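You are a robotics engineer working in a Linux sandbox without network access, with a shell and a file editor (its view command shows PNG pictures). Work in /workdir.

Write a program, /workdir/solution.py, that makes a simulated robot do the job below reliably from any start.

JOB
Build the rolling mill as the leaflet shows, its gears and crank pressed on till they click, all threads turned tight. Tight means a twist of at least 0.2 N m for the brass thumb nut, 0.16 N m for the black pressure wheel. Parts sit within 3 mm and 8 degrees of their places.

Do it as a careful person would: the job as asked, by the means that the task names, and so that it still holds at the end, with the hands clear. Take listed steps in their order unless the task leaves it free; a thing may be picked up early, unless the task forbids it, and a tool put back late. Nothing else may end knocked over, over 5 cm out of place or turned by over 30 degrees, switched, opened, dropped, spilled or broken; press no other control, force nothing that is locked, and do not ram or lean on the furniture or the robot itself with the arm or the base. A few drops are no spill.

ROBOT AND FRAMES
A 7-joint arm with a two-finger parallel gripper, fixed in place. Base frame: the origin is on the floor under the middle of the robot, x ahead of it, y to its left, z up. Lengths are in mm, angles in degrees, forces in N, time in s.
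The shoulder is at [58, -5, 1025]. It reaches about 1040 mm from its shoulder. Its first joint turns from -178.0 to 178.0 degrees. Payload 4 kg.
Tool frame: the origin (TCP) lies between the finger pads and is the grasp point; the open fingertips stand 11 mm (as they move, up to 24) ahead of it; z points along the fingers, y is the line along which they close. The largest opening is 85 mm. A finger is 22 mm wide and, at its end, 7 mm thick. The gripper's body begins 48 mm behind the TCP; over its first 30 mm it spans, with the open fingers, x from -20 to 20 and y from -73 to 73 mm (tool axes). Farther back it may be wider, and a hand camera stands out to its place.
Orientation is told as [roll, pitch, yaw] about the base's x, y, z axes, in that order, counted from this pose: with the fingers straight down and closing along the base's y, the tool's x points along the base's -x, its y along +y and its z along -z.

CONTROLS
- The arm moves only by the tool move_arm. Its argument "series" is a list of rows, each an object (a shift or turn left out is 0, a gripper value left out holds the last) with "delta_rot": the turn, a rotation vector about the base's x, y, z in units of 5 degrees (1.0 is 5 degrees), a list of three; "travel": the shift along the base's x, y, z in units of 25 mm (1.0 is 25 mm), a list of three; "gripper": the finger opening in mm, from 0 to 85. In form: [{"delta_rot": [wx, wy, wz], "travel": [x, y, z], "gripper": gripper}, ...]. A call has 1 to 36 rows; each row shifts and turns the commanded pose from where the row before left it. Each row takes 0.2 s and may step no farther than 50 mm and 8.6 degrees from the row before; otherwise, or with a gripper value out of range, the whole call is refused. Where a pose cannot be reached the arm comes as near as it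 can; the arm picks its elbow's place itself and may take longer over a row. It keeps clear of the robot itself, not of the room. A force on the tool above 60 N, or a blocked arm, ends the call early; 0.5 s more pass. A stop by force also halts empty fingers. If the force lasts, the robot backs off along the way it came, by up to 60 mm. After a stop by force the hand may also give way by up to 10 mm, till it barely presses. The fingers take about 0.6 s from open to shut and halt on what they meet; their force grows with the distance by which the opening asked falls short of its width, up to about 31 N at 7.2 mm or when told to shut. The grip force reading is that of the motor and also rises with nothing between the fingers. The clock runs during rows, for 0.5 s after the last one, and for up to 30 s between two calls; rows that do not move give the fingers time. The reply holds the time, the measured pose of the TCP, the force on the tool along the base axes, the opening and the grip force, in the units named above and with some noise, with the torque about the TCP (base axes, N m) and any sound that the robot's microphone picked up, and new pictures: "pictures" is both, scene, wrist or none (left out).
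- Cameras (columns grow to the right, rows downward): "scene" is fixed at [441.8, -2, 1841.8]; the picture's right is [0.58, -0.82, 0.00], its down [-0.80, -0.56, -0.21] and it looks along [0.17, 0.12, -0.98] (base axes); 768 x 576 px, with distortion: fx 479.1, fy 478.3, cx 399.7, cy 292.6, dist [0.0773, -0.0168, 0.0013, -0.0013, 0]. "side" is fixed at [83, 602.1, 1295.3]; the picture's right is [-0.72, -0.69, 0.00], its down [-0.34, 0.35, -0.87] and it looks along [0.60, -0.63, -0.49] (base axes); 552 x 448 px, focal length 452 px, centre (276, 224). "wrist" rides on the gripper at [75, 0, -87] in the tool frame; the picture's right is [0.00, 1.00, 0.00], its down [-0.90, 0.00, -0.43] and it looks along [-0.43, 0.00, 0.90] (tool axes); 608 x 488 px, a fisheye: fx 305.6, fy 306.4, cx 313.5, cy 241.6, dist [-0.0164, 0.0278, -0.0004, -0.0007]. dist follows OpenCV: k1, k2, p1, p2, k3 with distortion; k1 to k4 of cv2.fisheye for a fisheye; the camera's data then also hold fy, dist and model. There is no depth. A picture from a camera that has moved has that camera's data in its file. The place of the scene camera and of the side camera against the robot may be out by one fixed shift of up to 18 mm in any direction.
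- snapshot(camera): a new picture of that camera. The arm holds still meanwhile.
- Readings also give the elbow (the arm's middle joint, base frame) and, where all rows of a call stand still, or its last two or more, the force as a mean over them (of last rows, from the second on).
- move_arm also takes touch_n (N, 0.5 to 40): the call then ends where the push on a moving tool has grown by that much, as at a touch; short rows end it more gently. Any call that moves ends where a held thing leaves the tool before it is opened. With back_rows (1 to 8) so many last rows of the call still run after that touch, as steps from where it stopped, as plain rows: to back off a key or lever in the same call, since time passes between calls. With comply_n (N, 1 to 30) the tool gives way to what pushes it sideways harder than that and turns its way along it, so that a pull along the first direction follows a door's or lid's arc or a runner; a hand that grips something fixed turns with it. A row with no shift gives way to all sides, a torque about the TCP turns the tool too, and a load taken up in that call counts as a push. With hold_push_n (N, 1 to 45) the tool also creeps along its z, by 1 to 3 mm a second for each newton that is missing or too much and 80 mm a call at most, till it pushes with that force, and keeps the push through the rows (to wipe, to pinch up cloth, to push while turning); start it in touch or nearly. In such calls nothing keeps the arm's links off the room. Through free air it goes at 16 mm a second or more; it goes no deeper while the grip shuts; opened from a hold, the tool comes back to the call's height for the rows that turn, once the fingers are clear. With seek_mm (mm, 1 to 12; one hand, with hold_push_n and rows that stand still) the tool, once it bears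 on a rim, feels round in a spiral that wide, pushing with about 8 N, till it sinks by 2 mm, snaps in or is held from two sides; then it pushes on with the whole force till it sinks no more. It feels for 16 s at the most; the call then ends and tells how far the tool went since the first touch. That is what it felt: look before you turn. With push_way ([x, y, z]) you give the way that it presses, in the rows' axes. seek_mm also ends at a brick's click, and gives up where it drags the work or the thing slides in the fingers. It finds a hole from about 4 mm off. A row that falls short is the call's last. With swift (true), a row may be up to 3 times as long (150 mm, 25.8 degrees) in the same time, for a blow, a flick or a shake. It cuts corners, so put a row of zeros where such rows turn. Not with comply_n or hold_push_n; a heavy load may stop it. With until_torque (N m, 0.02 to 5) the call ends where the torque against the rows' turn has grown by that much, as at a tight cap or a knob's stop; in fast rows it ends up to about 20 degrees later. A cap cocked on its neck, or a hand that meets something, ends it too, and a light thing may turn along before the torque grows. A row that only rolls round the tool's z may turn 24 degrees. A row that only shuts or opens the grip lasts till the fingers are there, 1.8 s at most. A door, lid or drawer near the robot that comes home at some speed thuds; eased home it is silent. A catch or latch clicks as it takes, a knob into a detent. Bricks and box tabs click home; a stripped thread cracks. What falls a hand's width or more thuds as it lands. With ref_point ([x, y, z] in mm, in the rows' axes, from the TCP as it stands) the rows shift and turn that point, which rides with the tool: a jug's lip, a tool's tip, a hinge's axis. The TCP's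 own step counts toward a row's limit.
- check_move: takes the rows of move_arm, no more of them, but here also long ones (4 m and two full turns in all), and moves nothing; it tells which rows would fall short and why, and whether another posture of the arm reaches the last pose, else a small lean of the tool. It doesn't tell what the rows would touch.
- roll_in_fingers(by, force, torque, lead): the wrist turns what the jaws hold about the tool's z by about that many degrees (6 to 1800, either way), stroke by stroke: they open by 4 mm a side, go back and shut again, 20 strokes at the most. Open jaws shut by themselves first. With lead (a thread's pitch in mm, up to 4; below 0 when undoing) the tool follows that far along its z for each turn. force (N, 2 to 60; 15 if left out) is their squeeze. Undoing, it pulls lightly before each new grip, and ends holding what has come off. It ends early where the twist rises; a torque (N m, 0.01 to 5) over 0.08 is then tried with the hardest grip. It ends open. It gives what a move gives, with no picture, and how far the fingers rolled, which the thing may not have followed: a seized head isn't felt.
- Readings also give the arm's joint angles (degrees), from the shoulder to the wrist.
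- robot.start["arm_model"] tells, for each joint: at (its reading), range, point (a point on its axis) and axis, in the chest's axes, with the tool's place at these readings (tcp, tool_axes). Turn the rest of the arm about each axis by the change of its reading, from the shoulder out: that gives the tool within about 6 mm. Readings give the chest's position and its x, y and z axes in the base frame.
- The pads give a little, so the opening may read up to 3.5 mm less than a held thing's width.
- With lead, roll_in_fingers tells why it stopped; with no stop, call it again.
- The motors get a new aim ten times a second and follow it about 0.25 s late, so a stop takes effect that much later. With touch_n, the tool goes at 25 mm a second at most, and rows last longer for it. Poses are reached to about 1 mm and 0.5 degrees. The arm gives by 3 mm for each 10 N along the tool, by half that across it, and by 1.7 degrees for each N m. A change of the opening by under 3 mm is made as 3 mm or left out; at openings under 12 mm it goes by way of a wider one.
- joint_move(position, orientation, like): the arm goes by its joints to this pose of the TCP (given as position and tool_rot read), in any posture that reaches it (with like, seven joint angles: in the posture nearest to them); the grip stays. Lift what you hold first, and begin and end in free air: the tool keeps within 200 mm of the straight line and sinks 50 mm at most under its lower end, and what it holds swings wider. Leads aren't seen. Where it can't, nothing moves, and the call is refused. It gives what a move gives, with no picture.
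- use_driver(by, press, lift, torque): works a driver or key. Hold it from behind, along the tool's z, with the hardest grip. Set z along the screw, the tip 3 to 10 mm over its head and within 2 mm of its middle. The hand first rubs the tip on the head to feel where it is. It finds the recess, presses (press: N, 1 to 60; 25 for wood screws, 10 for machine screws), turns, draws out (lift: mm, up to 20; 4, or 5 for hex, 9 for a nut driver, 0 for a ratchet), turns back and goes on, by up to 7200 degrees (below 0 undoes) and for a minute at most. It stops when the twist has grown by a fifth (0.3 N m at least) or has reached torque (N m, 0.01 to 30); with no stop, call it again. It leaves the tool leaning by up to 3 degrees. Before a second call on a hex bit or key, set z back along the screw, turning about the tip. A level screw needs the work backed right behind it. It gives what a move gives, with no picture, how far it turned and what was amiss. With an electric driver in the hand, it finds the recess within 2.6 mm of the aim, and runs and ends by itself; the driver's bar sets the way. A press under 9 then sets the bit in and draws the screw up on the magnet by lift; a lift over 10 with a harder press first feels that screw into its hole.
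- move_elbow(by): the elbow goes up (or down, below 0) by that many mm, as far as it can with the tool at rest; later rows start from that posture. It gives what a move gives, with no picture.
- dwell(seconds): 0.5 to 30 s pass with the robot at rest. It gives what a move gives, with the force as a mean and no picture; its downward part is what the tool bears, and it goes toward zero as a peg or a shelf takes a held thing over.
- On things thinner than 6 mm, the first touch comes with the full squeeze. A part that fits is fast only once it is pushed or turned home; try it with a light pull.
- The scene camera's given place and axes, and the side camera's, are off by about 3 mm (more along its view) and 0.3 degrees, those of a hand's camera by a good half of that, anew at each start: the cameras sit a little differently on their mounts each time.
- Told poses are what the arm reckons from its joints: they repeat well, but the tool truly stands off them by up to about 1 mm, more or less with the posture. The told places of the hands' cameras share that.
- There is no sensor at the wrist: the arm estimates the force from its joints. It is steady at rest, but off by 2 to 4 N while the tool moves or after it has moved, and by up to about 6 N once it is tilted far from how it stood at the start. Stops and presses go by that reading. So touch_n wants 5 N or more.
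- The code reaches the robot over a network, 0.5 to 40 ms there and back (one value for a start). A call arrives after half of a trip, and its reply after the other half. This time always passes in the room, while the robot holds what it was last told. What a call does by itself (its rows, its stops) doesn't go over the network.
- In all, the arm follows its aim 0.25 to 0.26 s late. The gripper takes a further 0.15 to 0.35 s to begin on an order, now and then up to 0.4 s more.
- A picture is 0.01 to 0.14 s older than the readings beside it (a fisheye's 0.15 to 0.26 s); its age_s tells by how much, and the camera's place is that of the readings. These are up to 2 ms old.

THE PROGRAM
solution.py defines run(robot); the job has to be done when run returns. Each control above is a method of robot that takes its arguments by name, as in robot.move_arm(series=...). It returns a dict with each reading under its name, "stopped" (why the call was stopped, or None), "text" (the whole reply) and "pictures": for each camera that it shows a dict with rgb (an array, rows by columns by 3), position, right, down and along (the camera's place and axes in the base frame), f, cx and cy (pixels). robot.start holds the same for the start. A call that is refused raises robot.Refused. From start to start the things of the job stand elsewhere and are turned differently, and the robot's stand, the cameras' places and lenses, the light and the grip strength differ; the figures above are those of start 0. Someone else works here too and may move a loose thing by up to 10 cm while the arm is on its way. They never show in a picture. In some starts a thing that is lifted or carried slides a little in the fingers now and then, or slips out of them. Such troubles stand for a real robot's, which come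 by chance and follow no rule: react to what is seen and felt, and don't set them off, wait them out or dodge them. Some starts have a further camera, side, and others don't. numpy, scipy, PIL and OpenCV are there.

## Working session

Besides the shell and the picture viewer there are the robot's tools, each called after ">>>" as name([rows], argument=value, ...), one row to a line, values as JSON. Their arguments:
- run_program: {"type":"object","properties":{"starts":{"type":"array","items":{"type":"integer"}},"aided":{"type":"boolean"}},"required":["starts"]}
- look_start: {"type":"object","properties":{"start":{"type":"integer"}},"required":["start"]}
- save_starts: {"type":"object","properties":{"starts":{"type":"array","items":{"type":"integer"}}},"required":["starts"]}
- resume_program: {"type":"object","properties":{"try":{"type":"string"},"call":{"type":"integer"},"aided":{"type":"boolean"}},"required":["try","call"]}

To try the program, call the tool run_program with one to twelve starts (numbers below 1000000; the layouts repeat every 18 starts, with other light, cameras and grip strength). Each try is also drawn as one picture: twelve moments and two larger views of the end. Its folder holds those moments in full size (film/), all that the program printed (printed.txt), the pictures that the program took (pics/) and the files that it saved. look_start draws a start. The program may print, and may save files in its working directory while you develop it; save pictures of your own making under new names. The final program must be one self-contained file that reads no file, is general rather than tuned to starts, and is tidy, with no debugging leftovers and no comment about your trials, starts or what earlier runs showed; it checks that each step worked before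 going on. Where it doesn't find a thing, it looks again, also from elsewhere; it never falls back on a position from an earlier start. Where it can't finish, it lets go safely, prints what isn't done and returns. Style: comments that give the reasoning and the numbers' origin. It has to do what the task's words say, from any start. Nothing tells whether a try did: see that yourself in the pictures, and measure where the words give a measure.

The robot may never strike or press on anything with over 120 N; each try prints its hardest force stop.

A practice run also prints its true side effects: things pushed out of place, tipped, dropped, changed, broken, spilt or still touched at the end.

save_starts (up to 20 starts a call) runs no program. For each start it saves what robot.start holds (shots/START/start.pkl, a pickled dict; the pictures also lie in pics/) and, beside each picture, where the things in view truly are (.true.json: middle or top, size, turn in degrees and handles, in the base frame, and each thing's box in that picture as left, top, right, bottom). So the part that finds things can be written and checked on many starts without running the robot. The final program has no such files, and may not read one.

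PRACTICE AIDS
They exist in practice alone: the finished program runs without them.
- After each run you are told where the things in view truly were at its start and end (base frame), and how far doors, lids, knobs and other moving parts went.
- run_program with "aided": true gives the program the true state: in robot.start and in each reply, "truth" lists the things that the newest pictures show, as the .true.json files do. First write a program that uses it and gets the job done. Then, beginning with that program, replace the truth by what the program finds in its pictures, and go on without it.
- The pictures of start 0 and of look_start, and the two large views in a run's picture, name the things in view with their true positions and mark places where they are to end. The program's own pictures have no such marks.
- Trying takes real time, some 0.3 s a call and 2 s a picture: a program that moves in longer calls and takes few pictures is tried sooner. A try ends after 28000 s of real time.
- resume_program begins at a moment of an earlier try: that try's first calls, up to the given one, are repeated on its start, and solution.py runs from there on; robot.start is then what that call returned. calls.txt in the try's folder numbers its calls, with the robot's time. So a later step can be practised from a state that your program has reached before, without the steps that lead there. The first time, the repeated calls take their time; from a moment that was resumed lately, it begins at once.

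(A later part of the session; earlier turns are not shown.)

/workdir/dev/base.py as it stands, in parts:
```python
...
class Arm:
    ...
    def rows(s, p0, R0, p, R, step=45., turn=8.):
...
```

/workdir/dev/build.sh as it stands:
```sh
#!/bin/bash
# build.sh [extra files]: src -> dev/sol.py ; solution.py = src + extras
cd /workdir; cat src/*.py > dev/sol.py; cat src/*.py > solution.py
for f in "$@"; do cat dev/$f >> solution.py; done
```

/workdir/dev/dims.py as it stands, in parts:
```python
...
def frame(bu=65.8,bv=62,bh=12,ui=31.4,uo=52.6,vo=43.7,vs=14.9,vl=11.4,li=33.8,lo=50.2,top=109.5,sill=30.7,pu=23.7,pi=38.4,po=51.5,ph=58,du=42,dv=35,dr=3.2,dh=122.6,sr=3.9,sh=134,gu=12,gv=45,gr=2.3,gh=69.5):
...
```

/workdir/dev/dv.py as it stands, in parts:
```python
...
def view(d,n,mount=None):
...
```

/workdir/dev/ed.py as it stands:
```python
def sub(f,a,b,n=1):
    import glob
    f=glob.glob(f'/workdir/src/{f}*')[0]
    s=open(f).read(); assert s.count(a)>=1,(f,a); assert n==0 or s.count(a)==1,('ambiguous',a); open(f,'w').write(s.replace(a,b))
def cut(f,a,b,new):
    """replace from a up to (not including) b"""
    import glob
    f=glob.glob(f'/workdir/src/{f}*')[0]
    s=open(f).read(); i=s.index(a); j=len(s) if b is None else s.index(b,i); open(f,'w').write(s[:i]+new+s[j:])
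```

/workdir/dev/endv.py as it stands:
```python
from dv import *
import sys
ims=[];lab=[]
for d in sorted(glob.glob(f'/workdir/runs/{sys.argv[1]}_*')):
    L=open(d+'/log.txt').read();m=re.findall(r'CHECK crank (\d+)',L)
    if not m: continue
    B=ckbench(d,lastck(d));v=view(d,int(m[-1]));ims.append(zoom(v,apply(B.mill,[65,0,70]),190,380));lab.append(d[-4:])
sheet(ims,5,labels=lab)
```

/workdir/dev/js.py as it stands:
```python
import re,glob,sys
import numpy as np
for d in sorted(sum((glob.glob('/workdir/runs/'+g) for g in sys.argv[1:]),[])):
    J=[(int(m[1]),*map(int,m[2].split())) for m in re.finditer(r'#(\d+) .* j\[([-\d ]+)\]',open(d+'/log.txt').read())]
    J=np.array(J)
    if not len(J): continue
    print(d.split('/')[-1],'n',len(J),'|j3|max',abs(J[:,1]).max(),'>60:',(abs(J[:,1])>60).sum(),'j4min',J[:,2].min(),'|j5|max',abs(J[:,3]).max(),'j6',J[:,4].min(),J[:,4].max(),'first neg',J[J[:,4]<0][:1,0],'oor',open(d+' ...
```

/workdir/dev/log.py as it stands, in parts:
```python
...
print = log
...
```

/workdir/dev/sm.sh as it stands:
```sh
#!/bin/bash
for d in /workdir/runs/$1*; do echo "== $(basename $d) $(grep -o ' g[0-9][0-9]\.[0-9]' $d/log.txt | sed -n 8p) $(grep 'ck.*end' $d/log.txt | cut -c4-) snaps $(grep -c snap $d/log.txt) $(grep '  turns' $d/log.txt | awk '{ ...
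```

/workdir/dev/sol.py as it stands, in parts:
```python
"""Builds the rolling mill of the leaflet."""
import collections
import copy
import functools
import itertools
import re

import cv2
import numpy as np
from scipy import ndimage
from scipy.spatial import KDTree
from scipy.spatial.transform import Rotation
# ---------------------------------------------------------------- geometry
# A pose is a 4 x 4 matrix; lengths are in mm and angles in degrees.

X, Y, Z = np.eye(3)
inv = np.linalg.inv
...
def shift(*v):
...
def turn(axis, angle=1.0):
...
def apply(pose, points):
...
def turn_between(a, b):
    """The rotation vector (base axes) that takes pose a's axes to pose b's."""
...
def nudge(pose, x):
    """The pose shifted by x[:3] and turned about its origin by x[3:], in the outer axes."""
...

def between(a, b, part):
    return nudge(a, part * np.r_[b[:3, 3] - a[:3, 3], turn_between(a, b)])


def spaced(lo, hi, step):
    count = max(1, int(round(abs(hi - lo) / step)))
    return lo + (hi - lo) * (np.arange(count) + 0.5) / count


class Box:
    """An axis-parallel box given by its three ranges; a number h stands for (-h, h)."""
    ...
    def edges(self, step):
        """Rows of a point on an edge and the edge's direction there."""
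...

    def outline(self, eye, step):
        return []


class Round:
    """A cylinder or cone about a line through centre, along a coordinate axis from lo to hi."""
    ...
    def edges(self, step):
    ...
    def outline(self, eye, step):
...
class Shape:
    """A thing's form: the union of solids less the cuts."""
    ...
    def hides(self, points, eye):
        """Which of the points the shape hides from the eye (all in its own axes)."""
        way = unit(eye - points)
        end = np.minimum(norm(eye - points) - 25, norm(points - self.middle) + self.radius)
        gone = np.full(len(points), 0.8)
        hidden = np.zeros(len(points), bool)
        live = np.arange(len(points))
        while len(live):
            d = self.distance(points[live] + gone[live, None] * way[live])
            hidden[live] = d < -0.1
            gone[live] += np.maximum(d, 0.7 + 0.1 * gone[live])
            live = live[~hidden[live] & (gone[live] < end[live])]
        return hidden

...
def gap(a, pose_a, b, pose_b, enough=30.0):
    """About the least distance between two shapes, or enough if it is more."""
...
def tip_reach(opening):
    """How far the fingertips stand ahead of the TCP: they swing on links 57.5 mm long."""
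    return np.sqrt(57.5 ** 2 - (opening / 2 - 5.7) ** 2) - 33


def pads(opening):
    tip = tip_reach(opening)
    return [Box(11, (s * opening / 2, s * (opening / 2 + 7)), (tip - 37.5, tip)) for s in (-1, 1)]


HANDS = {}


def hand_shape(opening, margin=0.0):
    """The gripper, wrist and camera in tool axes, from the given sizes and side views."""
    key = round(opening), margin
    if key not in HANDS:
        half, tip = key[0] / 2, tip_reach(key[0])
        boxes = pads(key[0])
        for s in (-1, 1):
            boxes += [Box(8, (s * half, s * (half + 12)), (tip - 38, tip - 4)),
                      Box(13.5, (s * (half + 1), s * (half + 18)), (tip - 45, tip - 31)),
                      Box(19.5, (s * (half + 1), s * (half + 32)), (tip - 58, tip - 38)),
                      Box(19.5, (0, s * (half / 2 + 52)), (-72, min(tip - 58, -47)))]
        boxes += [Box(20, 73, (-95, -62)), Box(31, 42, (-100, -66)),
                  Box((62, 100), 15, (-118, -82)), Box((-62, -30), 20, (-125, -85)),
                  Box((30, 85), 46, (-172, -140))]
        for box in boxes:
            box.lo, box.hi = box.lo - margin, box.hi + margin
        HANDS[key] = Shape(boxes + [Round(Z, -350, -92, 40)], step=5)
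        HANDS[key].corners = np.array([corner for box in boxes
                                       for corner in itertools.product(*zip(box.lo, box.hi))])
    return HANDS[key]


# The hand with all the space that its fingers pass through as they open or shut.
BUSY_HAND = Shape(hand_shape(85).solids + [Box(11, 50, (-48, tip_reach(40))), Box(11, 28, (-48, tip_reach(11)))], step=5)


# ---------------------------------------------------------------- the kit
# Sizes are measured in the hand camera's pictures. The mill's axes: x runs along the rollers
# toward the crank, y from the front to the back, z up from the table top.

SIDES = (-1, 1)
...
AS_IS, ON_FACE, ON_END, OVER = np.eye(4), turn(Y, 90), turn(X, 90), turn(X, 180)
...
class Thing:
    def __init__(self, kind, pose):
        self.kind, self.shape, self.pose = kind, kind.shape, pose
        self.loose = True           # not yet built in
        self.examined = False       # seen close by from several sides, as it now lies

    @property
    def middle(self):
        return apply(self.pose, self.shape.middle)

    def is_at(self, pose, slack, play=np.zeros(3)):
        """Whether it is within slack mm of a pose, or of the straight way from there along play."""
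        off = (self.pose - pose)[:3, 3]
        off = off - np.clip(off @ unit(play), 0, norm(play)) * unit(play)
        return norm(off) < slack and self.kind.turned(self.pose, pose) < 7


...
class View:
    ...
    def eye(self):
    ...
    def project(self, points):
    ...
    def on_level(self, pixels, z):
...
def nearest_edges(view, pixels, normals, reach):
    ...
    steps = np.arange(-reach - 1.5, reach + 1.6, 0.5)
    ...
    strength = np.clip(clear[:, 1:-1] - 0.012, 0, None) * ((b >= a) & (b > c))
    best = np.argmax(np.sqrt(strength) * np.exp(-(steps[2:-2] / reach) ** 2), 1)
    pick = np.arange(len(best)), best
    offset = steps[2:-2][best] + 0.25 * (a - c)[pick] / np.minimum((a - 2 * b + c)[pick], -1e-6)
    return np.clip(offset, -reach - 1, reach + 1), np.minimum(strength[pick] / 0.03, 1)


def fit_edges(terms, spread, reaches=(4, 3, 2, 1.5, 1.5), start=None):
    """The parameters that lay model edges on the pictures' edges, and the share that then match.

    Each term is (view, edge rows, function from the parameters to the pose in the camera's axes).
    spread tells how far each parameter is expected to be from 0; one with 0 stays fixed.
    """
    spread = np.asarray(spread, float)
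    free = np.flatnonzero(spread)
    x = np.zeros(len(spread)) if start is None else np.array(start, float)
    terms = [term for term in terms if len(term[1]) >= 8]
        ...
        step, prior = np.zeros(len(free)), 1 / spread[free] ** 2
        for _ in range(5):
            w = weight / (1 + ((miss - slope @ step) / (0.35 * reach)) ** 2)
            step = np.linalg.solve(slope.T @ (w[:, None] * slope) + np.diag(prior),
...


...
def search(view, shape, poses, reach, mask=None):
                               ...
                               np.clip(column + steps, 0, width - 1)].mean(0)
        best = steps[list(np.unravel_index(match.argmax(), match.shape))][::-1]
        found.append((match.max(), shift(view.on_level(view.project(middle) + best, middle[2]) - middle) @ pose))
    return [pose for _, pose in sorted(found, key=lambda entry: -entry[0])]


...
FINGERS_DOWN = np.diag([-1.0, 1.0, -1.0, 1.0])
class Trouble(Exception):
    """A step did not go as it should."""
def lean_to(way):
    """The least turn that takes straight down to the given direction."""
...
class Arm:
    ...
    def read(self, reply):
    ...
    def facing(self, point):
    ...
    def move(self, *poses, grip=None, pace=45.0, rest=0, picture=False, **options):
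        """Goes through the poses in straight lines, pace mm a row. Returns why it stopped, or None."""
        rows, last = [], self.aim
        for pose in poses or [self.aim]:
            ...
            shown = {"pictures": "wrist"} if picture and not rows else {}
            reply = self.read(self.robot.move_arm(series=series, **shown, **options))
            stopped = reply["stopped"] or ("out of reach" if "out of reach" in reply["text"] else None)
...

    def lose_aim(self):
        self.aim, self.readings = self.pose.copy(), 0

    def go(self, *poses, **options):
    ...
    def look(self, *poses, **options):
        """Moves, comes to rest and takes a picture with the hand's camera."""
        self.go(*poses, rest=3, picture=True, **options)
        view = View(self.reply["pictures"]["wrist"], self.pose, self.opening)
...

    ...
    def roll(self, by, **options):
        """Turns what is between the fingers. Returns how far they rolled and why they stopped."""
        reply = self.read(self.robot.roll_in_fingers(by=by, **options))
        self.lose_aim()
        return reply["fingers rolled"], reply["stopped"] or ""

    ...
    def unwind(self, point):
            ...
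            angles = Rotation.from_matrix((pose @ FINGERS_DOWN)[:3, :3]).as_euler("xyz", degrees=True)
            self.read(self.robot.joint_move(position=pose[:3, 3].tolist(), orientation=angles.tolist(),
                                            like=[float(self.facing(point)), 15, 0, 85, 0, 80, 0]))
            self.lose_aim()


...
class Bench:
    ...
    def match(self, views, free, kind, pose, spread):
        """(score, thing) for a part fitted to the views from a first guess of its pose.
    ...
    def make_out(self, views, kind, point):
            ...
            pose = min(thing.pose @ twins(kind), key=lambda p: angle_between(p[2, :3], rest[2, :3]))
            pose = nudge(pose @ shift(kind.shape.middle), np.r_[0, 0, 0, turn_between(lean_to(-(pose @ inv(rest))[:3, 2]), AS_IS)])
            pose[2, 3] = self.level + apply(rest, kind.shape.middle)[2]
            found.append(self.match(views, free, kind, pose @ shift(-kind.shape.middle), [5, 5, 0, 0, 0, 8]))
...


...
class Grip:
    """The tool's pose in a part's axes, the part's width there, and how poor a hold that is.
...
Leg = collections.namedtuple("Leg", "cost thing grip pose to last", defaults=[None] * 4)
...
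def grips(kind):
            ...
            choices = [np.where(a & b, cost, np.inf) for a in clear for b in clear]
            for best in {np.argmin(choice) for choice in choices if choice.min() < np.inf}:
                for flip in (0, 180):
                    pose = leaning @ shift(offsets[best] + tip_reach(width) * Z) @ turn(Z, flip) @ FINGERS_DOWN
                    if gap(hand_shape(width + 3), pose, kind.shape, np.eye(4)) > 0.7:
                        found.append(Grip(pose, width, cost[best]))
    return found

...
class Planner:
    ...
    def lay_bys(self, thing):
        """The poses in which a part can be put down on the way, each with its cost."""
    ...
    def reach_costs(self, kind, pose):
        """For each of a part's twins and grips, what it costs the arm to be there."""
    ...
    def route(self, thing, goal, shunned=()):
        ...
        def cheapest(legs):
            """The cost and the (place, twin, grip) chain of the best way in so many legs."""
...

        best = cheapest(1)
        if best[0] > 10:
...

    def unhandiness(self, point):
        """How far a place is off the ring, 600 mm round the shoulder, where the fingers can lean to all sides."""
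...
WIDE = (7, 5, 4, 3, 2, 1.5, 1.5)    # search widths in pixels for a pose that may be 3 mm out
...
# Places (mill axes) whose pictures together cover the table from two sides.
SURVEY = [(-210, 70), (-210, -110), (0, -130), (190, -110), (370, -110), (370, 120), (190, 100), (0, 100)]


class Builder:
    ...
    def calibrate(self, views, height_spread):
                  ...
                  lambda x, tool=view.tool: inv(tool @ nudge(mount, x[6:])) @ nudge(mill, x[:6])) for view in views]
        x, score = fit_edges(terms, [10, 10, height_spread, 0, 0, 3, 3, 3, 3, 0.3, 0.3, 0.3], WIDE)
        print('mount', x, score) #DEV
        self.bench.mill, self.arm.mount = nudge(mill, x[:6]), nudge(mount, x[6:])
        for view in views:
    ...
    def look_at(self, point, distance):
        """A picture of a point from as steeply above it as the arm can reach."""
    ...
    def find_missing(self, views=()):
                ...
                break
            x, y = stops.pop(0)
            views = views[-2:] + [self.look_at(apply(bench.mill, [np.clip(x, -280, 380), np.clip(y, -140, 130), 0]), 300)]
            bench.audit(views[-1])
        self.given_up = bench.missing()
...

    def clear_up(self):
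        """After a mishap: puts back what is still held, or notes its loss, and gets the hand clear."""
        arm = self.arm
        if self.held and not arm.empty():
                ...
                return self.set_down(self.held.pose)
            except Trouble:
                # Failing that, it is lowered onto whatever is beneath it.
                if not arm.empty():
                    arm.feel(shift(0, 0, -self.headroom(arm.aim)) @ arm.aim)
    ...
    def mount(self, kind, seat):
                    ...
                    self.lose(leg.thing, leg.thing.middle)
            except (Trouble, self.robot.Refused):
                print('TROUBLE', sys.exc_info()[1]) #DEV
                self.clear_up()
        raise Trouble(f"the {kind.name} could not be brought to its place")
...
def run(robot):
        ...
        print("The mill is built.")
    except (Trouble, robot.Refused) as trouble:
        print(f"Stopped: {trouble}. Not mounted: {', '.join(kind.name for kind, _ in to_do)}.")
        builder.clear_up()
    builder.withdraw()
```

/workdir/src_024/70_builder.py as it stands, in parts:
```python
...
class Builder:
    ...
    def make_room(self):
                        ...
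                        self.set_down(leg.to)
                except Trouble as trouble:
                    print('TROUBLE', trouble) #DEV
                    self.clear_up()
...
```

```bash
cd /workdir/dev; export OMP_NUM_THREADS=1 OPENBLAS_NUM_THREADS=1; python3 - <<'E'
from ed import *
sub('00','''"""Builds the rolling mill of the leaflet."""''','''"""Builds the rolling mill of the leaflet.

The scene camera finds the frame. The hand's camera then surveys the table, and each part is
recognised by its colour and by laying the edges of a simple solid model on the pictures. For each
step of the leaflet a planner picks a grip that suits both where the part lies and where it goes,
with a change of grip on the table if none does. Parts go in by touch and are checked in a close
picture; push fits have to click, and threads have to reach their torque. A part that has been moved
or has slipped is looked for anew, and its step is begun again.

Lengths are in mm, angles in degrees, forces in N and torques in N m. A pose is a 4 x 4 matrix.
"""''')
sub('10','''# A pose is a 4 x 4 matrix; lengths are in mm and angles in degrees.
''','')
sub('10','''def between(a, b, part):
''','''def between(a, b, part):
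    """The pose that lies that part of the way from a to b."""
''')
sub('10','''def spaced(lo, hi, step):
''','''def spaced(lo, hi, step):
    """The middles of equal stretches, each about step long, from lo to hi."""
''')
sub('10','''    def outline(self, eye, step):
        return []
''','''    def outline(self, eye, step):
        """A box shows no lines but its edges."""
        return []
''')
sub('10','''    def outline(self, eye, step):
        q = eye''','''    def outline(self, eye, step):
        """The two lines along which the eye's rays graze the mantle."""
        q = eye''')
sub('10','''        """Which of the points the shape hides from the eye (all in its own axes)."""
''','''        """Which of the points the shape hides from the eye (all in its own axes). Each ray is
        followed in strides of the distance to the shape, up to the camera's housing, 25 mm from the eye."""
''')
cut('20','HANDS = {}',None,'''def hand_shape(opening, margin=0.0):
    """The hand at an opening, grown by a margin. To the nearest mm, so that few shapes are needed."""
    return built_hand(round(opening), margin)


@functools.cache
def built_hand(opening, margin):
    """The gripper, wrist and camera in tool axes, from the given sizes and side views."""
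    half, tip = opening / 2, tip_reach(opening)
    boxes = []
    for s in (-1, 1):
        boxes += [Box(11, (s * half, s * (half + 7)), (tip - 37.5, tip)),                  # the pad
                  Box(8, (s * half, s * (half + 12)), (tip - 38, tip - 4)),                # its back
                  Box(13.5, (s * (half + 1), s * (half + 18)), (tip - 45, tip - 31)),      # the links
                  Box(19.5, (s * (half + 1), s * (half + 32)), (tip - 58, tip - 38)),
                  Box(19.5, (0, s * (half / 2 + 52)), (-72, min(tip - 58, -47)))]
    boxes += [Box(20, 73, (-95, -62)), Box(31, 42, (-100, -66)),                           # the body
              Box((62, 100), 15, (-118, -82)),                                             # the camera
              Box((-62, -30), 20, (-125, -85)), Box((30, 85), 46, (-172, -140))]           # housings on the wrist
    for box in boxes:
        box.lo, box.hi = box.lo - margin, box.hi + margin
    hand = Shape(boxes + [Round(Z, -350, -92, 40)], step=5)
    hand.corners = np.array([corner for box in boxes for corner in itertools.product(*zip(box.lo, box.hi))])
    return hand


# The hand with all the space that its fingers pass through as they open or shut.
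BUSY_HAND = Shape(hand_shape(85).solids + [Box(11, 50, (-48, tip_reach(40))), Box(11, 28, (-48, tip_reach(11)))],
                  step=5)
''')
cut('20','def pads(opening):','def hand_shape','')
sub('20','''    """How far the fingertips stand ahead of the TCP: they swing on links 57.5 mm long."""''','''    """How far the fingertips stand ahead of the TCP. They swing on links 57.5 mm long, which
    gives the stated 11 mm when they are open and 24 mm at the most."""''')
sub('30','''    best = np.argmax(np.sqrt(strength) * np.exp(-(steps[2:-2] / reach) ** 2), 1)
    pick = np.arange(len(best)), best
    offset = steps[2:-2][best] +''','''    peak = np.argmax(np.sqrt(strength) * np.exp(-(steps[2:-2] / reach) ** 2), 1)
    pick = np.arange(len(peak)), peak
    # A parabola through the peak and its neighbours places it between the samples.
    offset = steps[2:-2][peak] +''')
sub('30','''        best = steps[list(np.unravel_index(match.argmax(), match.shape))][::-1]
        found.append((match.max(), shift(view.on_level(view.project(middle) + best, middle[2]) - middle) @ pose))''','''        slid = steps[list(np.unravel_index(match.argmax(), match.shape))][::-1]
        found.append((match.max(), shift(view.on_level(view.project(middle) + slid, middle[2]) - middle) @ pose))''')
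sub('30','''def fit_edges(terms, spread, reaches=(4, 3, 2, 1.5, 1.5), start=None):''','''def fit_edges(terms, spread, reaches):''')
sub('30','''    x = np.zeros(len(spread)) if start is None else np.array(start, float)''','''    x = np.zeros(len(spread))''')
sub('30','''one with 0 stays fixed.
''','''one with 0 stays fixed.
    reaches tells within how many pixels each round of the fit looks for the edges.
''')
sub('30','''        for _ in range(5):
            w = weight''','''        # Least squares in which edges that disagree with the rest, such as shadows, lose their weight.
        for _ in range(5):
            w = weight''')
sub('50','''            pose = nudge(pose @ shift(kind.shape.middle), np.r_[0, 0, 0, turn_between(lean_to(-(pose @ inv(rest))[:3, 2]), AS_IS)])
''','''            levelling = turn_between(lean_to(-(pose @ inv(rest))[:3, 2]), AS_IS)
            pose = nudge(pose @ shift(kind.shape.middle), np.r_[0, 0, 0, levelling])
''')
sub('60','''            for best in {np.argmin(choice) for choice in choices if choice.min() < np.inf}:
                for flip in (0, 180):
                    pose = leaning @ shift(offsets[best] + tip_reach(width) * Z) @ turn(Z, flip) @ FINGERS_DOWN
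                    if gap(hand_shape(width + 3), pose, kind.shape, np.eye(4)) > 0.7:
                        found.append(Grip(pose, width, cost[best]))''','''            for k in {np.argmin(choice) for choice in choices if choice.min() < np.inf}:
                for flip in (0, 180):
                    pose = leaning @ shift(offsets[k] + tip_reach(width) * Z) @ turn(Z, flip) @ FINGERS_DOWN
                    if gap(hand_shape(width + 3), pose, kind.shape, np.eye(4)) > 0.7:
                        found.append(Grip(pose, width, cost[k]))''')
cut('60','        best = cheapest(1)','    def unhandiness','''        found = cheapest(1)
        # A leg costs 4 and its grips about 1, so a second leg cannot beat a single one of under 10.
        if found[0] > 10:
            for place, extra in self.lay_bys(thing):
                places.append(place)
                costs.append(self.reach_costs(kind, place) + extra)
            for legs in (1, 2, 3, 4):
                if legs <= 2 or found[0] == np.inf:
                    found = min(found, cheapest(legs), key=lambda entry: entry[0])
        if found[1] is None:
            return Leg(np.inf, thing)
        (_, first, g), (to, last, _) = found[1][:2]
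        return Leg(found[0], thing, ways[g], thing.pose @ spins[first], places[to] @ spins[last], to == 1)

''')
sub('70','''            x, y = stops.pop(0)
            views = views[-2:] + [self.look_at(apply(bench.mill, [np.clip(x, -280, 380), np.clip(y, -140, 130), 0]), 300)]
''','''            x, y = np.clip(stops.pop(0), *LOOKOUT)
            views = views[-2:] + [self.look_at(apply(bench.mill, [x, y, 0]), 300)]
''')
sub('70','''(190, 100), (0, 100)]
''','''(190, 100), (0, 100)]
LOOKOUT = (-280, -140), (380, 130)      # over places between these corners the hand keeps off wall and leaflet
''')
E
./build.sh log.py ck.py; grep -n "pads(\|start=\|\.chain" ../src/*.py; cat > unused.py <<'E'
import ast,re,sys,builtins
s=open(sys.argv[1]).read();T=ast.parse(s)
for n in ast.walk(T):
    if isinstance(n,(ast.FunctionDef,ast.ClassDef)) and len(re.findall(r'\b'+n.name+r'\b',s))<2: print('unused def',n.name)
    if isinstance(n,ast.FunctionDef):
        st={x.id for x in ast.walk(n) if isinstance(x,ast.Name) and isinstance(x.ctx,ast.Store)}|{a.arg for a in n.args.args+n.args.kwonlyargs};ld={x.id for x in ast.walk(n) if isinstance(x,ast.Name) and isinstance(x.ctx,ast.Load)}
        if st-ld-{'_','self'}: print('unused local',n.name,st-ld-{'_','self'})
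G={x.id for n in T.body if not isinstance(n,(ast.FunctionDef,ast.ClassDef)) for x in ast.walk(n) if isinstance(x,ast.Name) and isinstance(x.ctx,ast.Store)}|{n.name for n in T.body if isinstance(n,(ast.FunctionDef,ast.ClassDef))}|{(a.asname or a.name) for n in T.body if isinstance(n,(ast.Import,ast.ImportFrom)) for a in n.names}
for g in G:
    if len(re.findall(r'\b'+g+r'\b',s))<2: print('unused global',g)
for top in T.body:
  for n in ([top] if isinstance(top,ast.FunctionDef) else [m for m in top.body if isinstance(m,ast.FunctionDef)] if isinstance(top,ast.ClassDef) else []):
    st={x.id for x in ast.walk(n) if isinstance(x,ast.Name) and isinstance(x.ctx,ast.Store)}|{x.arg for x in ast.walk(n) if isinstance(x,ast.arg)}|{x.name for x in ast.walk(n) if isinstance(x,(ast.FunctionDef,ast.ExceptHandler)) and x is not n}
    ld={x.id for x in ast.walk(n) if isinstance(x,ast.Name) and isinstance(x.ctx,ast.Load)}
    if ld-st-G-set(dir(builtins)): print('UNDEFINED',n.name,ld-st-G-set(dir(builtins)))
    sh={v for v in st&G if v and len(v)>1 and v not in('solid',)}
    if sh: print('shadow',n.name,sh)
for a in set(re.findall(r'self\.(\w+)',s)):
    if len(re.findall(r'\b'+a+r'\b',s))<2: print('unused attr',a)
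E
cat > final.sh <<'E'
#!/bin/bash
cd /workdir; cat src/*.py | grep -v '#DEV' > dev/final.py; python3 dev/unused.py dev/final.py; awk 'length>120 {print "long "FNR}' dev/final.py; wc -l dev/final.py
E
chmod +x final.sh; ./final.sh
```

```text
unused def run
unused local outline {'eye', 'step'}
unused local calibrate {'score'}
unused global run
2056 dev/final.py
```

```bash
cd /workdir/dev; export OMP_NUM_THREADS=1 OPENBLAS_NUM_THREADS=1; python3 - <<'E'
from ed import *
sub('40','''    @property
    def place(self):''','''    def call(self, control, **arguments):
        try:
            return self.read(control(**arguments))
        except self.robot.Refused as refusal:
            raise Trouble(f"a move was refused: {refusal}") from refusal

    @property
    def place(self):''')
sub('40','self.read(self.robot.move_arm(series=series, **shown, **options))','self.call(self.robot.move_arm, series=series, **shown, **options)')
sub('40','self.read(self.robot.roll_in_fingers(by=by, **options))','self.call(self.robot.roll_in_fingers, by=by, **options)')
sub('40','reply["fingers rolled"]','reply.get("fingers rolled", 0)')
sub('40','''            self.read(self.robot.joint_move(position=pose[:3, 3].tolist(), orientation=angles.tolist(),
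                                            like=[float(self.facing(point)), 15, 0, 85, 0, 80, 0]))''','''            self.call(self.robot.joint_move, position=pose[:3, 3].tolist(), orientation=angles.tolist(),
                      like=[float(self.facing(point)), 15, 0, 85, 0, 80, 0])''')
sub('40','''        """Goes through the poses in straight lines, pace mm a row. Returns why it stopped, or None."""
''','''        """Goes through the poses in straight lines, pace mm a row, then rests for so many rows.
        Returns why it stopped, or None. A row may turn by 8.6 degrees, and a call may have 36."""
''')
sub('40','''        """Moves, comes to rest and takes a picture with the hand's camera."""
''','''        """Moves and takes a picture with the hand's camera. The rest outlasts the arm's lag and the
        picture's age, 0.26 s each."""
''')
sub('40','''    def lose_aim(self):
''','''    def lose_aim(self):
        """After a stop, the commanded pose is the measured one."""
''')
sub('70','''                except Trouble:
                    print('TROUBLE', sys.exc_info()[1]) #DEV
                    self.clear_up()''','''                except Trouble as trouble:
                    self.clear_up(trouble)''')
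sub('70','''            except (Trouble, self.robot.Refused):
                print('TROUBLE', sys.exc_info()[1]) #DEV
                self.clear_up()''','''            except Trouble as trouble:
                self.clear_up(trouble)''')
sub('70','''    def clear_up(self):
        """After a mishap: puts back what is still held, or notes its loss, and gets the hand clear."""
''','''    def clear_up(self, trouble):
        """After a mishap: puts back what is still held, or notes its loss, and gets the hand clear."""
        print(f"Mishap: {trouble}.")
        print('TROUBLE', trouble) #DEV
''')
sub('70','''    except (Trouble, robot.Refused) as trouble:
        print(f"Stopped: {trouble}. Not mounted: {', '.join(kind.name for kind, _ in to_do)}.")
        builder.clear_up()
''','''    except Exception as trouble:    # whatever it was, nothing must be left in the hand
        builder.clear_up(trouble)
        print(f"Not mounted: {', '.join(kind.name for kind, _ in to_do)}.")
''')
sub('70','''        x, score = fit_edges(terms, [10, 10, height_spread, 0, 0, 3, 3, 3, 3, 0.3, 0.3, 0.3], WIDE)
        print('mount', x, score) #DEV
''','''        # The last six spreads are what the task allows a camera on its mount: 3 mm and 0.3 degrees.
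        x, _ = fit_edges(terms, [10, 10, height_spread, 0, 0, 3, 3, 3, 3, 0.3, 0.3, 0.3], WIDE)
        print('mount', x, _) #DEV
''')
E
./build.sh log.py ck.py; ./final.sh; timeout 500 python3 tw.py "range(10,12)"; cp -r ../src ../src_028
```

```text
unused def run
unused local outline {'step', 'eye'}
unused global run
2067 dev/final.py
10 [crank 9.7   0.2s]
11 [steel table 13.1 via  0.1s] [centre gear 13.9 via  0.2s] [crank 14.4 via  0.1s] [crank 9.4   0.1s]
```

>>> run_program(starts=[3610,3611,3612,3613,3614,3615,3616,3617,50004,50013])

```text
start 3610: the program ran to its end; ended at 1315 s after 295 calls; force stops 0; side effects: none; picture: runs/028_start3610/film.png
truly, at the start (base frame, mm): 
truly, at the end (base frame, mm): bronze bearing middle [541.0, 280.0, 784.0], turned 135.0 degrees; black spacer block middle [541.0, 279.0, 811.0], turned -45.0 degrees; bronze bearing middle [541.0, 280.0, 839.0], turned -45.0 degrees; steel feed table middle [479.0, 277.0, 806.0], turned -45.0 degrees; bronze bearing middle [481.0, 339.0, 784.0], turned 135.0 degrees; black spacer block middle [482.0, 339.0, 811.0], turned -45.0 degrees; bronze bearing middle [482.0, 339.0, 839.0], turned -46.0 degrees; steel feed table middle [542.0, 341.0, 806.0], turned 135.0 degrees; long steel roll middle [522.0, 299.0, 794.0], turned 45.0 degrees; short steel roll middle [515.0, 305.0, 829.0], turned 45.0 degrees; green mill bridge middle [511.0, 309.0, 870.0], turned 135.0 degrees; silver handle wheel middle [511.0, 309.0, 890.0], turned -43.0 degrees; brass thumb nut middle [566.0, 304.0, 869.0], turned 58.0 degrees; brass thumb nut middle [457.0, 314.0, 869.0], turned 145.0 degrees; black pressure wheel middle [482.0, 338.0, 872.0], turned -125.0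 degrees; black pressure wheel middle [541.0, 279.0, 872.0], turned 138.0 degrees

start 3611: the program ran to its end; ended at 1462 s after 338 calls; force stops 0; side effects: none; picture: runs/028_start3611/film.png
truly, at the start (base frame, mm): 
truly, at the end (base frame, mm): bronze bearing middle [647.0, 244.0, 784.0], turned 135.0 degrees; black spacer block middle [647.0, 244.0, 811.0], turned 135.0 degrees; bronze bearing middle [647.0, 244.0, 839.0], turned -45.0 degrees; steel feed table middle [585.0, 242.0, 806.0], turned -45.0 degrees; bronze bearing middle [587.0, 303.0, 784.0], turned -45.0 degrees; black spacer block middle [587.0, 303.0, 811.0], turned 135.0 degrees; bronze bearing middle [587.0, 303.0, 839.0], turned -44.0 degrees; steel feed table middle [649.0, 305.0, 806.0], turned -46.0 degrees; long steel roll middle [628.0, 263.0, 794.0], turned -135.0 degrees; short steel roll middle [621.0, 270.0, 829.0], turned -135.0 degrees; green mill bridge middle [617.0, 274.0, 870.0], turned 135.0 degrees; silver handle wheel middle [617.0, 274.0, 890.0], turned 135.0 degrees; brass thumb nut middle [672.0, 269.0, 869.0], turned 100.0 degrees; brass thumb nut middle [563.0, 279.0, 869.0], turned 24.0 degrees; black pressure wheel middle [647.0, 244.0, 872.0], turned -126.0 degrees; black pressure wheel middle [587.0, 304.0, 872.0], turned 93.0 degrees

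start 3612: the program ran to its end; ended at 1309 s after 288 calls; force stops 0; side effects: none; picture: runs/028_start3612/film.png
truly, at the start (base frame, mm): 
truly, at the end (base frame, mm): bronze bearing middle [580.0, 99.0, 784.0], turned 90.0 degrees; black spacer block middle [580.0, 99.0, 811.0], turned 91.0 degrees; bronze bearing middle [580.0, 15.0, 839.0], turned 90.0 degrees; steel feed table middle [625.0, 57.0, 806.0], turned -90.0 degrees; bronze bearing middle [580.0, 14.0, 784.0], turned -90.0 degrees; black spacer block middle [580.0, 15.0, 811.0], turned -90.0 degrees; bronze bearing middle [580.0, 99.0, 839.0], turned -90.0 degrees; steel feed table middle [535.0, 57.0, 806.0], turned 90.0 degrees; long steel roll middle [580.0, 42.0, 794.0], turned 1.0 degrees; short steel roll middle [580.0, 51.0, 829.0], turned 0.0 degrees; green mill bridge middle [580.0, 57.0, 870.0], turned -90.0 degrees; silver handle wheel middle [580.0, 57.0, 890.0], turned 90.0 degrees; brass thumb nut middle [615.0, 15.0, 869.0], turned -110.0 degrees; brass thumb nut middle [545.0, 99.0, 869.0], turned -26.0 degrees; black pressure wheel middle [579.0, 15.0, 872.0], turned 82.0 degrees; black pressure wheel middle [580.0, 99.0, 872.0], turned -5.0 degrees

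start 3613: the program ran to its end; ended at 1391 s after 305 calls; force stops 0; side effects: none; picture: runs/028_start3613/film.png
truly, at the start (base frame, mm): 
truly, at the end (base frame, mm): bronze bearing middle [517.0, 233.0, 784.0], turned 135.0 degrees; black spacer block middle [576.0, 173.0, 811.0], turned -45.0 degrees; bronze bearing middle [576.0, 173.0, 839.0], turned -45.0 degrees; steel feed table middle [515.0, 171.0, 806.0], turned 135.0 degrees; bronze bearing middle [577.0, 173.0, 784.0], turned 135.0 degrees; black spacer block middle [517.0, 233.0, 811.0], turned 134.0 degrees; bronze bearing middle [517.0, 233.0, 839.0], turned -45.0 degrees; steel feed table middle [579.0, 235.0, 806.0], turned -45.0 degrees; long steel roll middle [557.0, 193.0, 794.0], turned 45.0 degrees; short steel roll middle [551.0, 199.0, 829.0], turned 45.0 degrees; green mill bridge middle [546.0, 202.0, 870.0], turned -45.0 degrees; silver handle wheel middle [546.0, 203.0, 890.0], turned -45.0 degrees; brass thumb nut middle [601.0, 198.0, 869.0], turned -117.0 degrees; brass thumb nut middle [492.0, 208.0, 869.0], turned -12.0 degrees; black pressure wheel middle [517.0, 232.0, 872.0], turned 46.0 degrees; black pressure wheel middle [576.0, 173.0, 872.0], turned 3.0 degrees

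start 3614: the program ran to its end; ended at 1483 s after 333 calls; force stops 0; side effects: none; picture: runs/028_start3614/film.png
truly, at the start (base frame, mm): 
truly, at the end (base frame, mm): bronze bearing middle [577.0, 173.0, 784.0], turned -45.0 degrees; black spacer block middle [517.0, 233.0, 811.0], turned -46.0 degrees; bronze bearing middle [576.0, 173.0, 839.0], turned -45.0 degrees; steel feed table middle [579.0, 235.0, 806.0], turned -45.0 degrees; bronze bearing middle [517.0, 233.0, 784.0], turned -45.0 degrees; black spacer block middle [576.0, 173.0, 811.0], turned 135.0 degrees; bronze bearing middle [517.0, 233.0, 839.0], turned -45.0 degrees; steel feed table middle [515.0, 171.0, 806.0], turned -45.0 degrees; long steel roll middle [557.0, 193.0, 794.0], turned 45.0 degrees; short steel roll middle [551.0, 199.0, 829.0], turned -135.0 degrees; green mill bridge middle [546.0, 203.0, 870.0], turned -45.0 degrees; silver handle wheel middle [547.0, 203.0, 890.0], turned 137.0 degrees; brass thumb nut middle [492.0, 208.0, 869.0], turned 38.0 degrees; brass thumb nut middle [601.0, 198.0, 869.0], turned -10.0 degrees; black pressure wheel middle [576.0, 173.0, 872.0], turned 170.0 degrees; black pressure wheel middle [517.0, 233.0, 872.0], turned -53.0 degrees

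start 3615: the program ran to its end; ended at 1334 s after 295 calls; force stops 0; side effects: none; picture: runs/028_start3615/film.png
truly, at the start (base frame, mm): 
truly, at the end (base frame, mm): bronze bearing middle [411.0, 409.0, 784.0], turned 135.0 degrees; black spacer block middle [411.0, 410.0, 811.0], turned -46.0 degrees; bronze bearing middle [411.0, 410.0, 839.0], turned -45.0 degrees; steel feed table middle [472.0, 412.0, 806.0], turned -45.0 degrees; bronze bearing middle [470.0, 350.0, 784.0], turned 135.0 degrees; black spacer block middle [470.0, 350.0, 811.0], turned 135.0 degrees; bronze bearing middle [470.0, 350.0, 839.0], turned -45.0 degrees; steel feed table middle [409.0, 349.0, 806.0], turned 135.0 degrees; long steel roll middle [451.0, 369.0, 794.0], turned 45.0 degrees; short steel roll middle [445.0, 376.0, 829.0], turned 45.0 degrees; green mill bridge middle [440.0, 380.0, 870.0], turned -45.0 degrees; silver handle wheel middle [440.0, 380.0, 890.0], turned -47.0 degrees; brass thumb nut middle [495.0, 375.0, 869.0], turned -132.0 degrees; brass thumb nut middle [386.0, 385.0, 869.0], turned -39.0 degrees; black pressure wheel middle [410.0, 410.0, 872.0], turned -65.0 degrees; black pressure wheel middle [469.0, 350.0, 872.0], turned -32.0 degrees

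start 3616: the program ran to its end; ended at 1333 s after 299 calls; force stops 0; side effects: none; picture: runs/028_start3616/film.png
truly, at the start (base frame, mm): 
truly, at the end (base frame, mm): bronze bearing middle [680.0, 115.0, 784.0], turned -90.0 degrees; black spacer block middle [680.0, 199.0, 811.0], turned -90.0 degrees; bronze bearing middle [680.0, 115.0, 839.0], turned -90.0 degrees; steel feed table middle [725.0, 157.0, 806.0], turned -90.0 degrees; bronze bearing middle [680.0, 199.0, 784.0], turned -90.0 degrees; black spacer block middle [680.0, 115.0, 811.0], turned 90.0 degrees; bronze bearing middle [680.0, 199.0, 839.0], turned -90.0 degrees; steel feed table middle [635.0, 156.0, 806.0], turned -90.0 degrees; long steel roll middle [680.0, 142.0, 794.0], turned 180.0 degrees; short steel roll middle [680.0, 151.0, 829.0], turned 180.0 degrees; green mill bridge middle [680.0, 157.0, 870.0], turned 90.0 degrees; silver handle wheel middle [680.0, 157.0, 890.0], turned -94.0 degrees; brass thumb nut middle [715.0, 115.0, 869.0], turned -151.0 degrees; brass thumb nut middle [645.0, 199.0, 869.0], turned 174.0 degrees; black pressure wheel middle [680.0, 115.0, 872.0], turned 170.0 degrees; black pressure wheel middle [679.0, 199.0, 872.0], turned 2.0 degrees

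start 3617: the program ran to its end; ended at 1565 s after 351 calls; force stops 0; side effects: none; picture: runs/028_start3617/film.png
truly, at the start (base frame, mm): 
truly, at the end (base frame, mm): bronze bearing middle [682.0, 208.0, 784.0], turned 135.0 degrees; black spacer block middle [682.0, 208.0, 811.0], turned 135.0 degrees; bronze bearing middle [623.0, 268.0, 839.0], turned -44.0 degrees; steel feed table middle [621.0, 207.0, 806.0], turned 135.0 degrees; bronze bearing middle [623.0, 268.0, 784.0], turned -45.0 degrees; black spacer block middle [623.0, 268.0, 811.0], turned -45.0 degrees; bronze bearing middle [682.0, 208.0, 839.0], turned -45.0 degrees; steel feed table middle [685.0, 270.0, 806.0], turned -44.0 degrees; long steel roll middle [663.0, 228.0, 794.0], turned 45.0 degrees; short steel roll middle [657.0, 234.0, 829.0], turned -135.0 degrees; green mill bridge middle [653.0, 238.0, 870.0], turned -45.0 degrees; silver handle wheel middle [653.0, 238.0, 890.0], turned -45.0 degrees; brass thumb nut middle [598.0, 243.0, 869.0], turned -92.0 degrees; brass thumb nut middle [707.0, 233.0, 869.0], turned 24.0 degrees; black pressure wheel middle [624.0, 268.0, 872.0], turned -84.0 degrees; black pressure wheel middle [683.0, 208.0, 872.0], turned -178.0 degrees

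start 50004: the program ran to its end; ended at 1393 s after 312 calls; force stops 0; side effects: none; picture: runs/028_start50004/film.png
truly, at the start (base frame, mm): 
truly, at the end (base frame, mm): bronze bearing middle [683.0, 67.0, 784.0], turned 135.0 degrees; black spacer block middle [682.0, 67.0, 811.0], turned 135.0 degrees; bronze bearing middle [623.0, 127.0, 839.0], turned -46.0 degrees; steel feed table middle [621.0, 66.0, 806.0], turned 135.0 degrees; bronze bearing middle [623.0, 127.0, 784.0], turned 135.0 degrees; black spacer block middle [623.0, 126.0, 811.0], turned -45.0 degrees; bronze bearing middle [682.0, 67.0, 839.0], turned -45.0 degrees; steel feed table middle [684.0, 129.0, 806.0], turned -45.0 degrees; long steel roll middle [663.0, 86.0, 794.0], turned -135.0 degrees; short steel roll middle [657.0, 93.0, 829.0], turned -135.0 degrees; green mill bridge middle [652.0, 98.0, 870.0], turned -45.0 degrees; silver handle wheel middle [652.0, 98.0, 890.0], turned -41.0 degrees; brass thumb nut middle [598.0, 102.0, 869.0], turned -42.0 degrees; brass thumb nut middle [707.0, 92.0, 869.0], turned 2.0 degrees; black pressure wheel middle [623.0, 128.0, 872.0], turned -38.0 degrees; black pressure wheel middle [682.0, 68.0, 872.0], turned -123.0 degrees

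start 50013: the program ran to its end; ended at 1455 s after 341 calls; force stops 0; side effects: none; picture: runs/028_start50013/film.png
truly, at the start (base frame, mm): 
truly, at the end (base frame, mm): bronze bearing middle [587.0, 162.0, 784.0], turned -46.0 degrees; black spacer block middle [647.0, 103.0, 811.0], turned -45.0 degrees; bronze bearing middle [647.0, 103.0, 839.0], turned 135.0 degrees; steel feed table middle [649.0, 164.0, 806.0], turned -45.0 degrees; bronze bearing middle [647.0, 103.0, 784.0], turned 135.0 degrees; black spacer block middle [587.0, 162.0, 811.0], turned -45.0 degrees; bronze bearing middle [588.0, 162.0, 839.0], turned -46.0 degrees; steel feed table middle [586.0, 100.0, 806.0], turned -45.0 degrees; long steel roll middle [628.0, 122.0, 794.0], turned 45.0 degrees; short steel roll middle [621.0, 128.0, 829.0], turned -135.0 degrees; green mill bridge middle [618.0, 132.0, 870.0], turned 135.0 degrees; silver handle wheel middle [617.0, 132.0, 890.0], turned -45.0 degrees; brass thumb nut middle [672.0, 128.0, 869.0], turned 97.0 degrees; brass thumb nut middle [563.0, 137.0, 869.0], turned -57.0 degrees; black pressure wheel middle [647.0, 102.0, 872.0], turned 27.0 degrees; black pressure wheel middle [588.0, 162.0, 872.0], turned 48.0 degrees
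```

```bash
cd /workdir; dev/sm.sh 028 | cut -c1-130; python3 dev/js.py '028_*'; cd dev; python3 endv.py 028
```

```text
== 028_start3610  g44.5 ck 295 end real 1633s cpu 106s snaps 3 6.0 6.0 2.9 2.9 
SLID lower bearing 3
SLID spacer 3
heard: thud | stopped in row 9: the held thing left the tool; the commanded pose is now the measured one
TROUBLE a move ended early: stopped in row 9: the held thing left the tool; the commanded pose is now the measured one
EXAMINE upper bearing  1.66 [-71.24 -85.8    7.5 ]
== 028_start3611  g29.0 ck 338 end real 1790s cpu 122s snaps 3 6.1 6.1 2.9 3.0 
TROUBLE the fingers missed the lower bearing
EXAMINE lower bearing  1.55 [ -86.  -157.1   10. ]
SLID spacer 1
SLID steel table 2
heard: thud | stopped in row 30: the held thing left the tool; the commanded pose is now the measured one
TROUBLE a move ended early: stopped in row 30: the held thing left the tool; the commanded pose is now the measured one
EXAMINE steel table  1.68 [-92.18  93.84   5.  ]
TROUBLE a move ended early: stopped in row 6: the held thing left the tool; the commanded pose is now the measured one
EXAMINE steel table  0.28 [203.39 300.46  48.88]
EXAMINE steel table  0.0 [186.85 250.25   5.  ]
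EXAMINE steel table  1.69 [-70.37 101.06   5.  ]
SLID pressure wheel 3
== 028_start3612  g31.4 ck 288 end real 1645s cpu 96s snaps 3 6.1 6.2 3.0 3.0 
== 028_start3613  g35.9 ck 305 end real 1676s cpu 102s snaps 3 6.1 6.4 3.0 2.9 
SLID short roller 3
TROUBLE a move ended early: stopped in row 3: the held thing left the tool; the commanded pose is now the measured one
EXAMINE upper bearing  1.62 [-113.67 -168.33   10.  ]
== 028_start3614  g40.5 ck 333 end real 1757s cpu 124s snaps 3 6.0 6.5 3.0 2.9 
TROUBLE the thumb nut is not where it was
EXAMINE thumb nut  1.83 [-238.12 -128.69    8.  ]
TROUBLE the thumb nut is not where it was
EXAMINE thumb nut  1.85 [-238.02 -128.61    8.  ]
TROUBLE the thumb nut is not where it was
EXAMINE thumb nut  1.85 [-238.15 -128.71    8.  ]
TROUBLE the thumb nut is not where it was
EXAMINE thumb nut  1.88 [-238.18 -128.69    8.  ]
TROUBLE the thumb nut is not where it was
EXAMINE thumb nut  1.79 [-238.17 -128.72    8.  ]
TROUBLE the thumb nut is not where it was
EXAMINE thumb nut  1.87 [-238.05 -128.71    8.  ]
== 028_start3615  g31.8 ck 295 end real 1698s cpu 94s snaps 3 6.1 6.2 2.9 2.9 
== 028_start3616  g38.1 ck 299 end real 1645s cpu 104s snaps 3 6.1 6.0 3.0 2.9 
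EXAMINE pressure wheel  1.4 [267.07  38.33  19.43]
TROUBLE the pressure wheel is not where it was
EXAMINE pressure wheel  1.34 [350.28 -75.56  15.01]
== 028_start3617  g33.2 ck 351 end real 1814s cpu 123s snaps 3 6.7 6.2 2.9 2.9 
TROUBLE the fingers missed the lower bearing
EXAMINE lower bearing  1.58 [ -70.32 -184.28   10.  ]
TROUBLE a move ended early: stopped in row 3: the held thing left the tool; the commanded pose is now the measured one
EXAMINE spacer  1.44 [-212.72  -24.2    17.5 ]
TROUBLE a move ended early: stopped in row 3: the held thing left the tool; the commanded pose is now the measured one
EXAMINE spacer  1.52 [-213.96  -23.67   17.5 ]
SLID spacer 4
TROUBLE a move ended early: stopped in row 13: the held thing left the tool; the commanded pose is now the measured one
EXAMINE steel table  1.84 [-134.64   24.53    5.  ]
TROUBLE a move ended early: stopped in row 3: the held thing left the tool; the commanded pose is now the measured one
EXAMINE top plate  1.75 [145.95 104.33  18.  ]
SLID pressure wheel 3
== 028_start50004  g32.6 ck 312 end real 1669s cpu 97s snaps 3 6.2 6.0 2.9 2.9 
MAKE ROOM crank 4.662881676405788
== 028_start50013  g29.2 ck 341 end real 1794s cpu 117s snaps 3 6.0 6.1 2.9 2.9 
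EXAMINE pressure wheel  1.57 [354.39 139.83  19.43]
TROUBLE the fingers missed the steel table
EXAMINE steel table  1.68 [196.82 -49.71   5.66]
ROUTE steel table 1.1 False w 44.63700560053064  gripcost 1.09 ROUGH
EXAMINE steel table  1.77 [254.   -62.18   5.  ]
028_start3610 n 295 |j3|max 66 >60: 5 j4min 23 |j5|max 84 j6 12 103 first neg [] oor 0
028_start3611 n 338 |j3|max 59 >60: 0 j4min 15 |j5|max 48 j6 12 98 first neg [] oor 0
028_start3612 n 288 |j3|max 49 >60: 0 j4min 33 |j5|max 84 j6 15 108 first neg [] oor 0
028_start3613 n 305 |j3|max 61 >60: 1 j4min 28 |j5|max 41 j6 9 98 first neg [] oor 0
028_start3614 n 333 |j3|max 61 >60: 1 j4min 24 |j5|max 42 j6 10 106 first neg [] oor 0
028_start3615 n 295 |j3|max 45 >60: 0 j4min 26 |j5|max 36 j6 13 94 first neg [] oor 0
028_start3616 n 299 |j3|max 64 >60: 5 j4min 25 |j5|max 64 j6 13 101 first neg [] oor 0
028_start3617 n 351 |j3|max 53 >60: 0 j4min 23 |j5|max 53 j6 12 94 first neg [] oor 0
028_start50004 n 312 |j3|max 61 >60: 4 j4min 18 |j5|max 60 j6 12 97 first neg [] oor 0
028_start50013 n 341 |j3|max 131 >60: 2 j4min 21 |j5|max 59 j6 11 97 first neg [] oor 0
```

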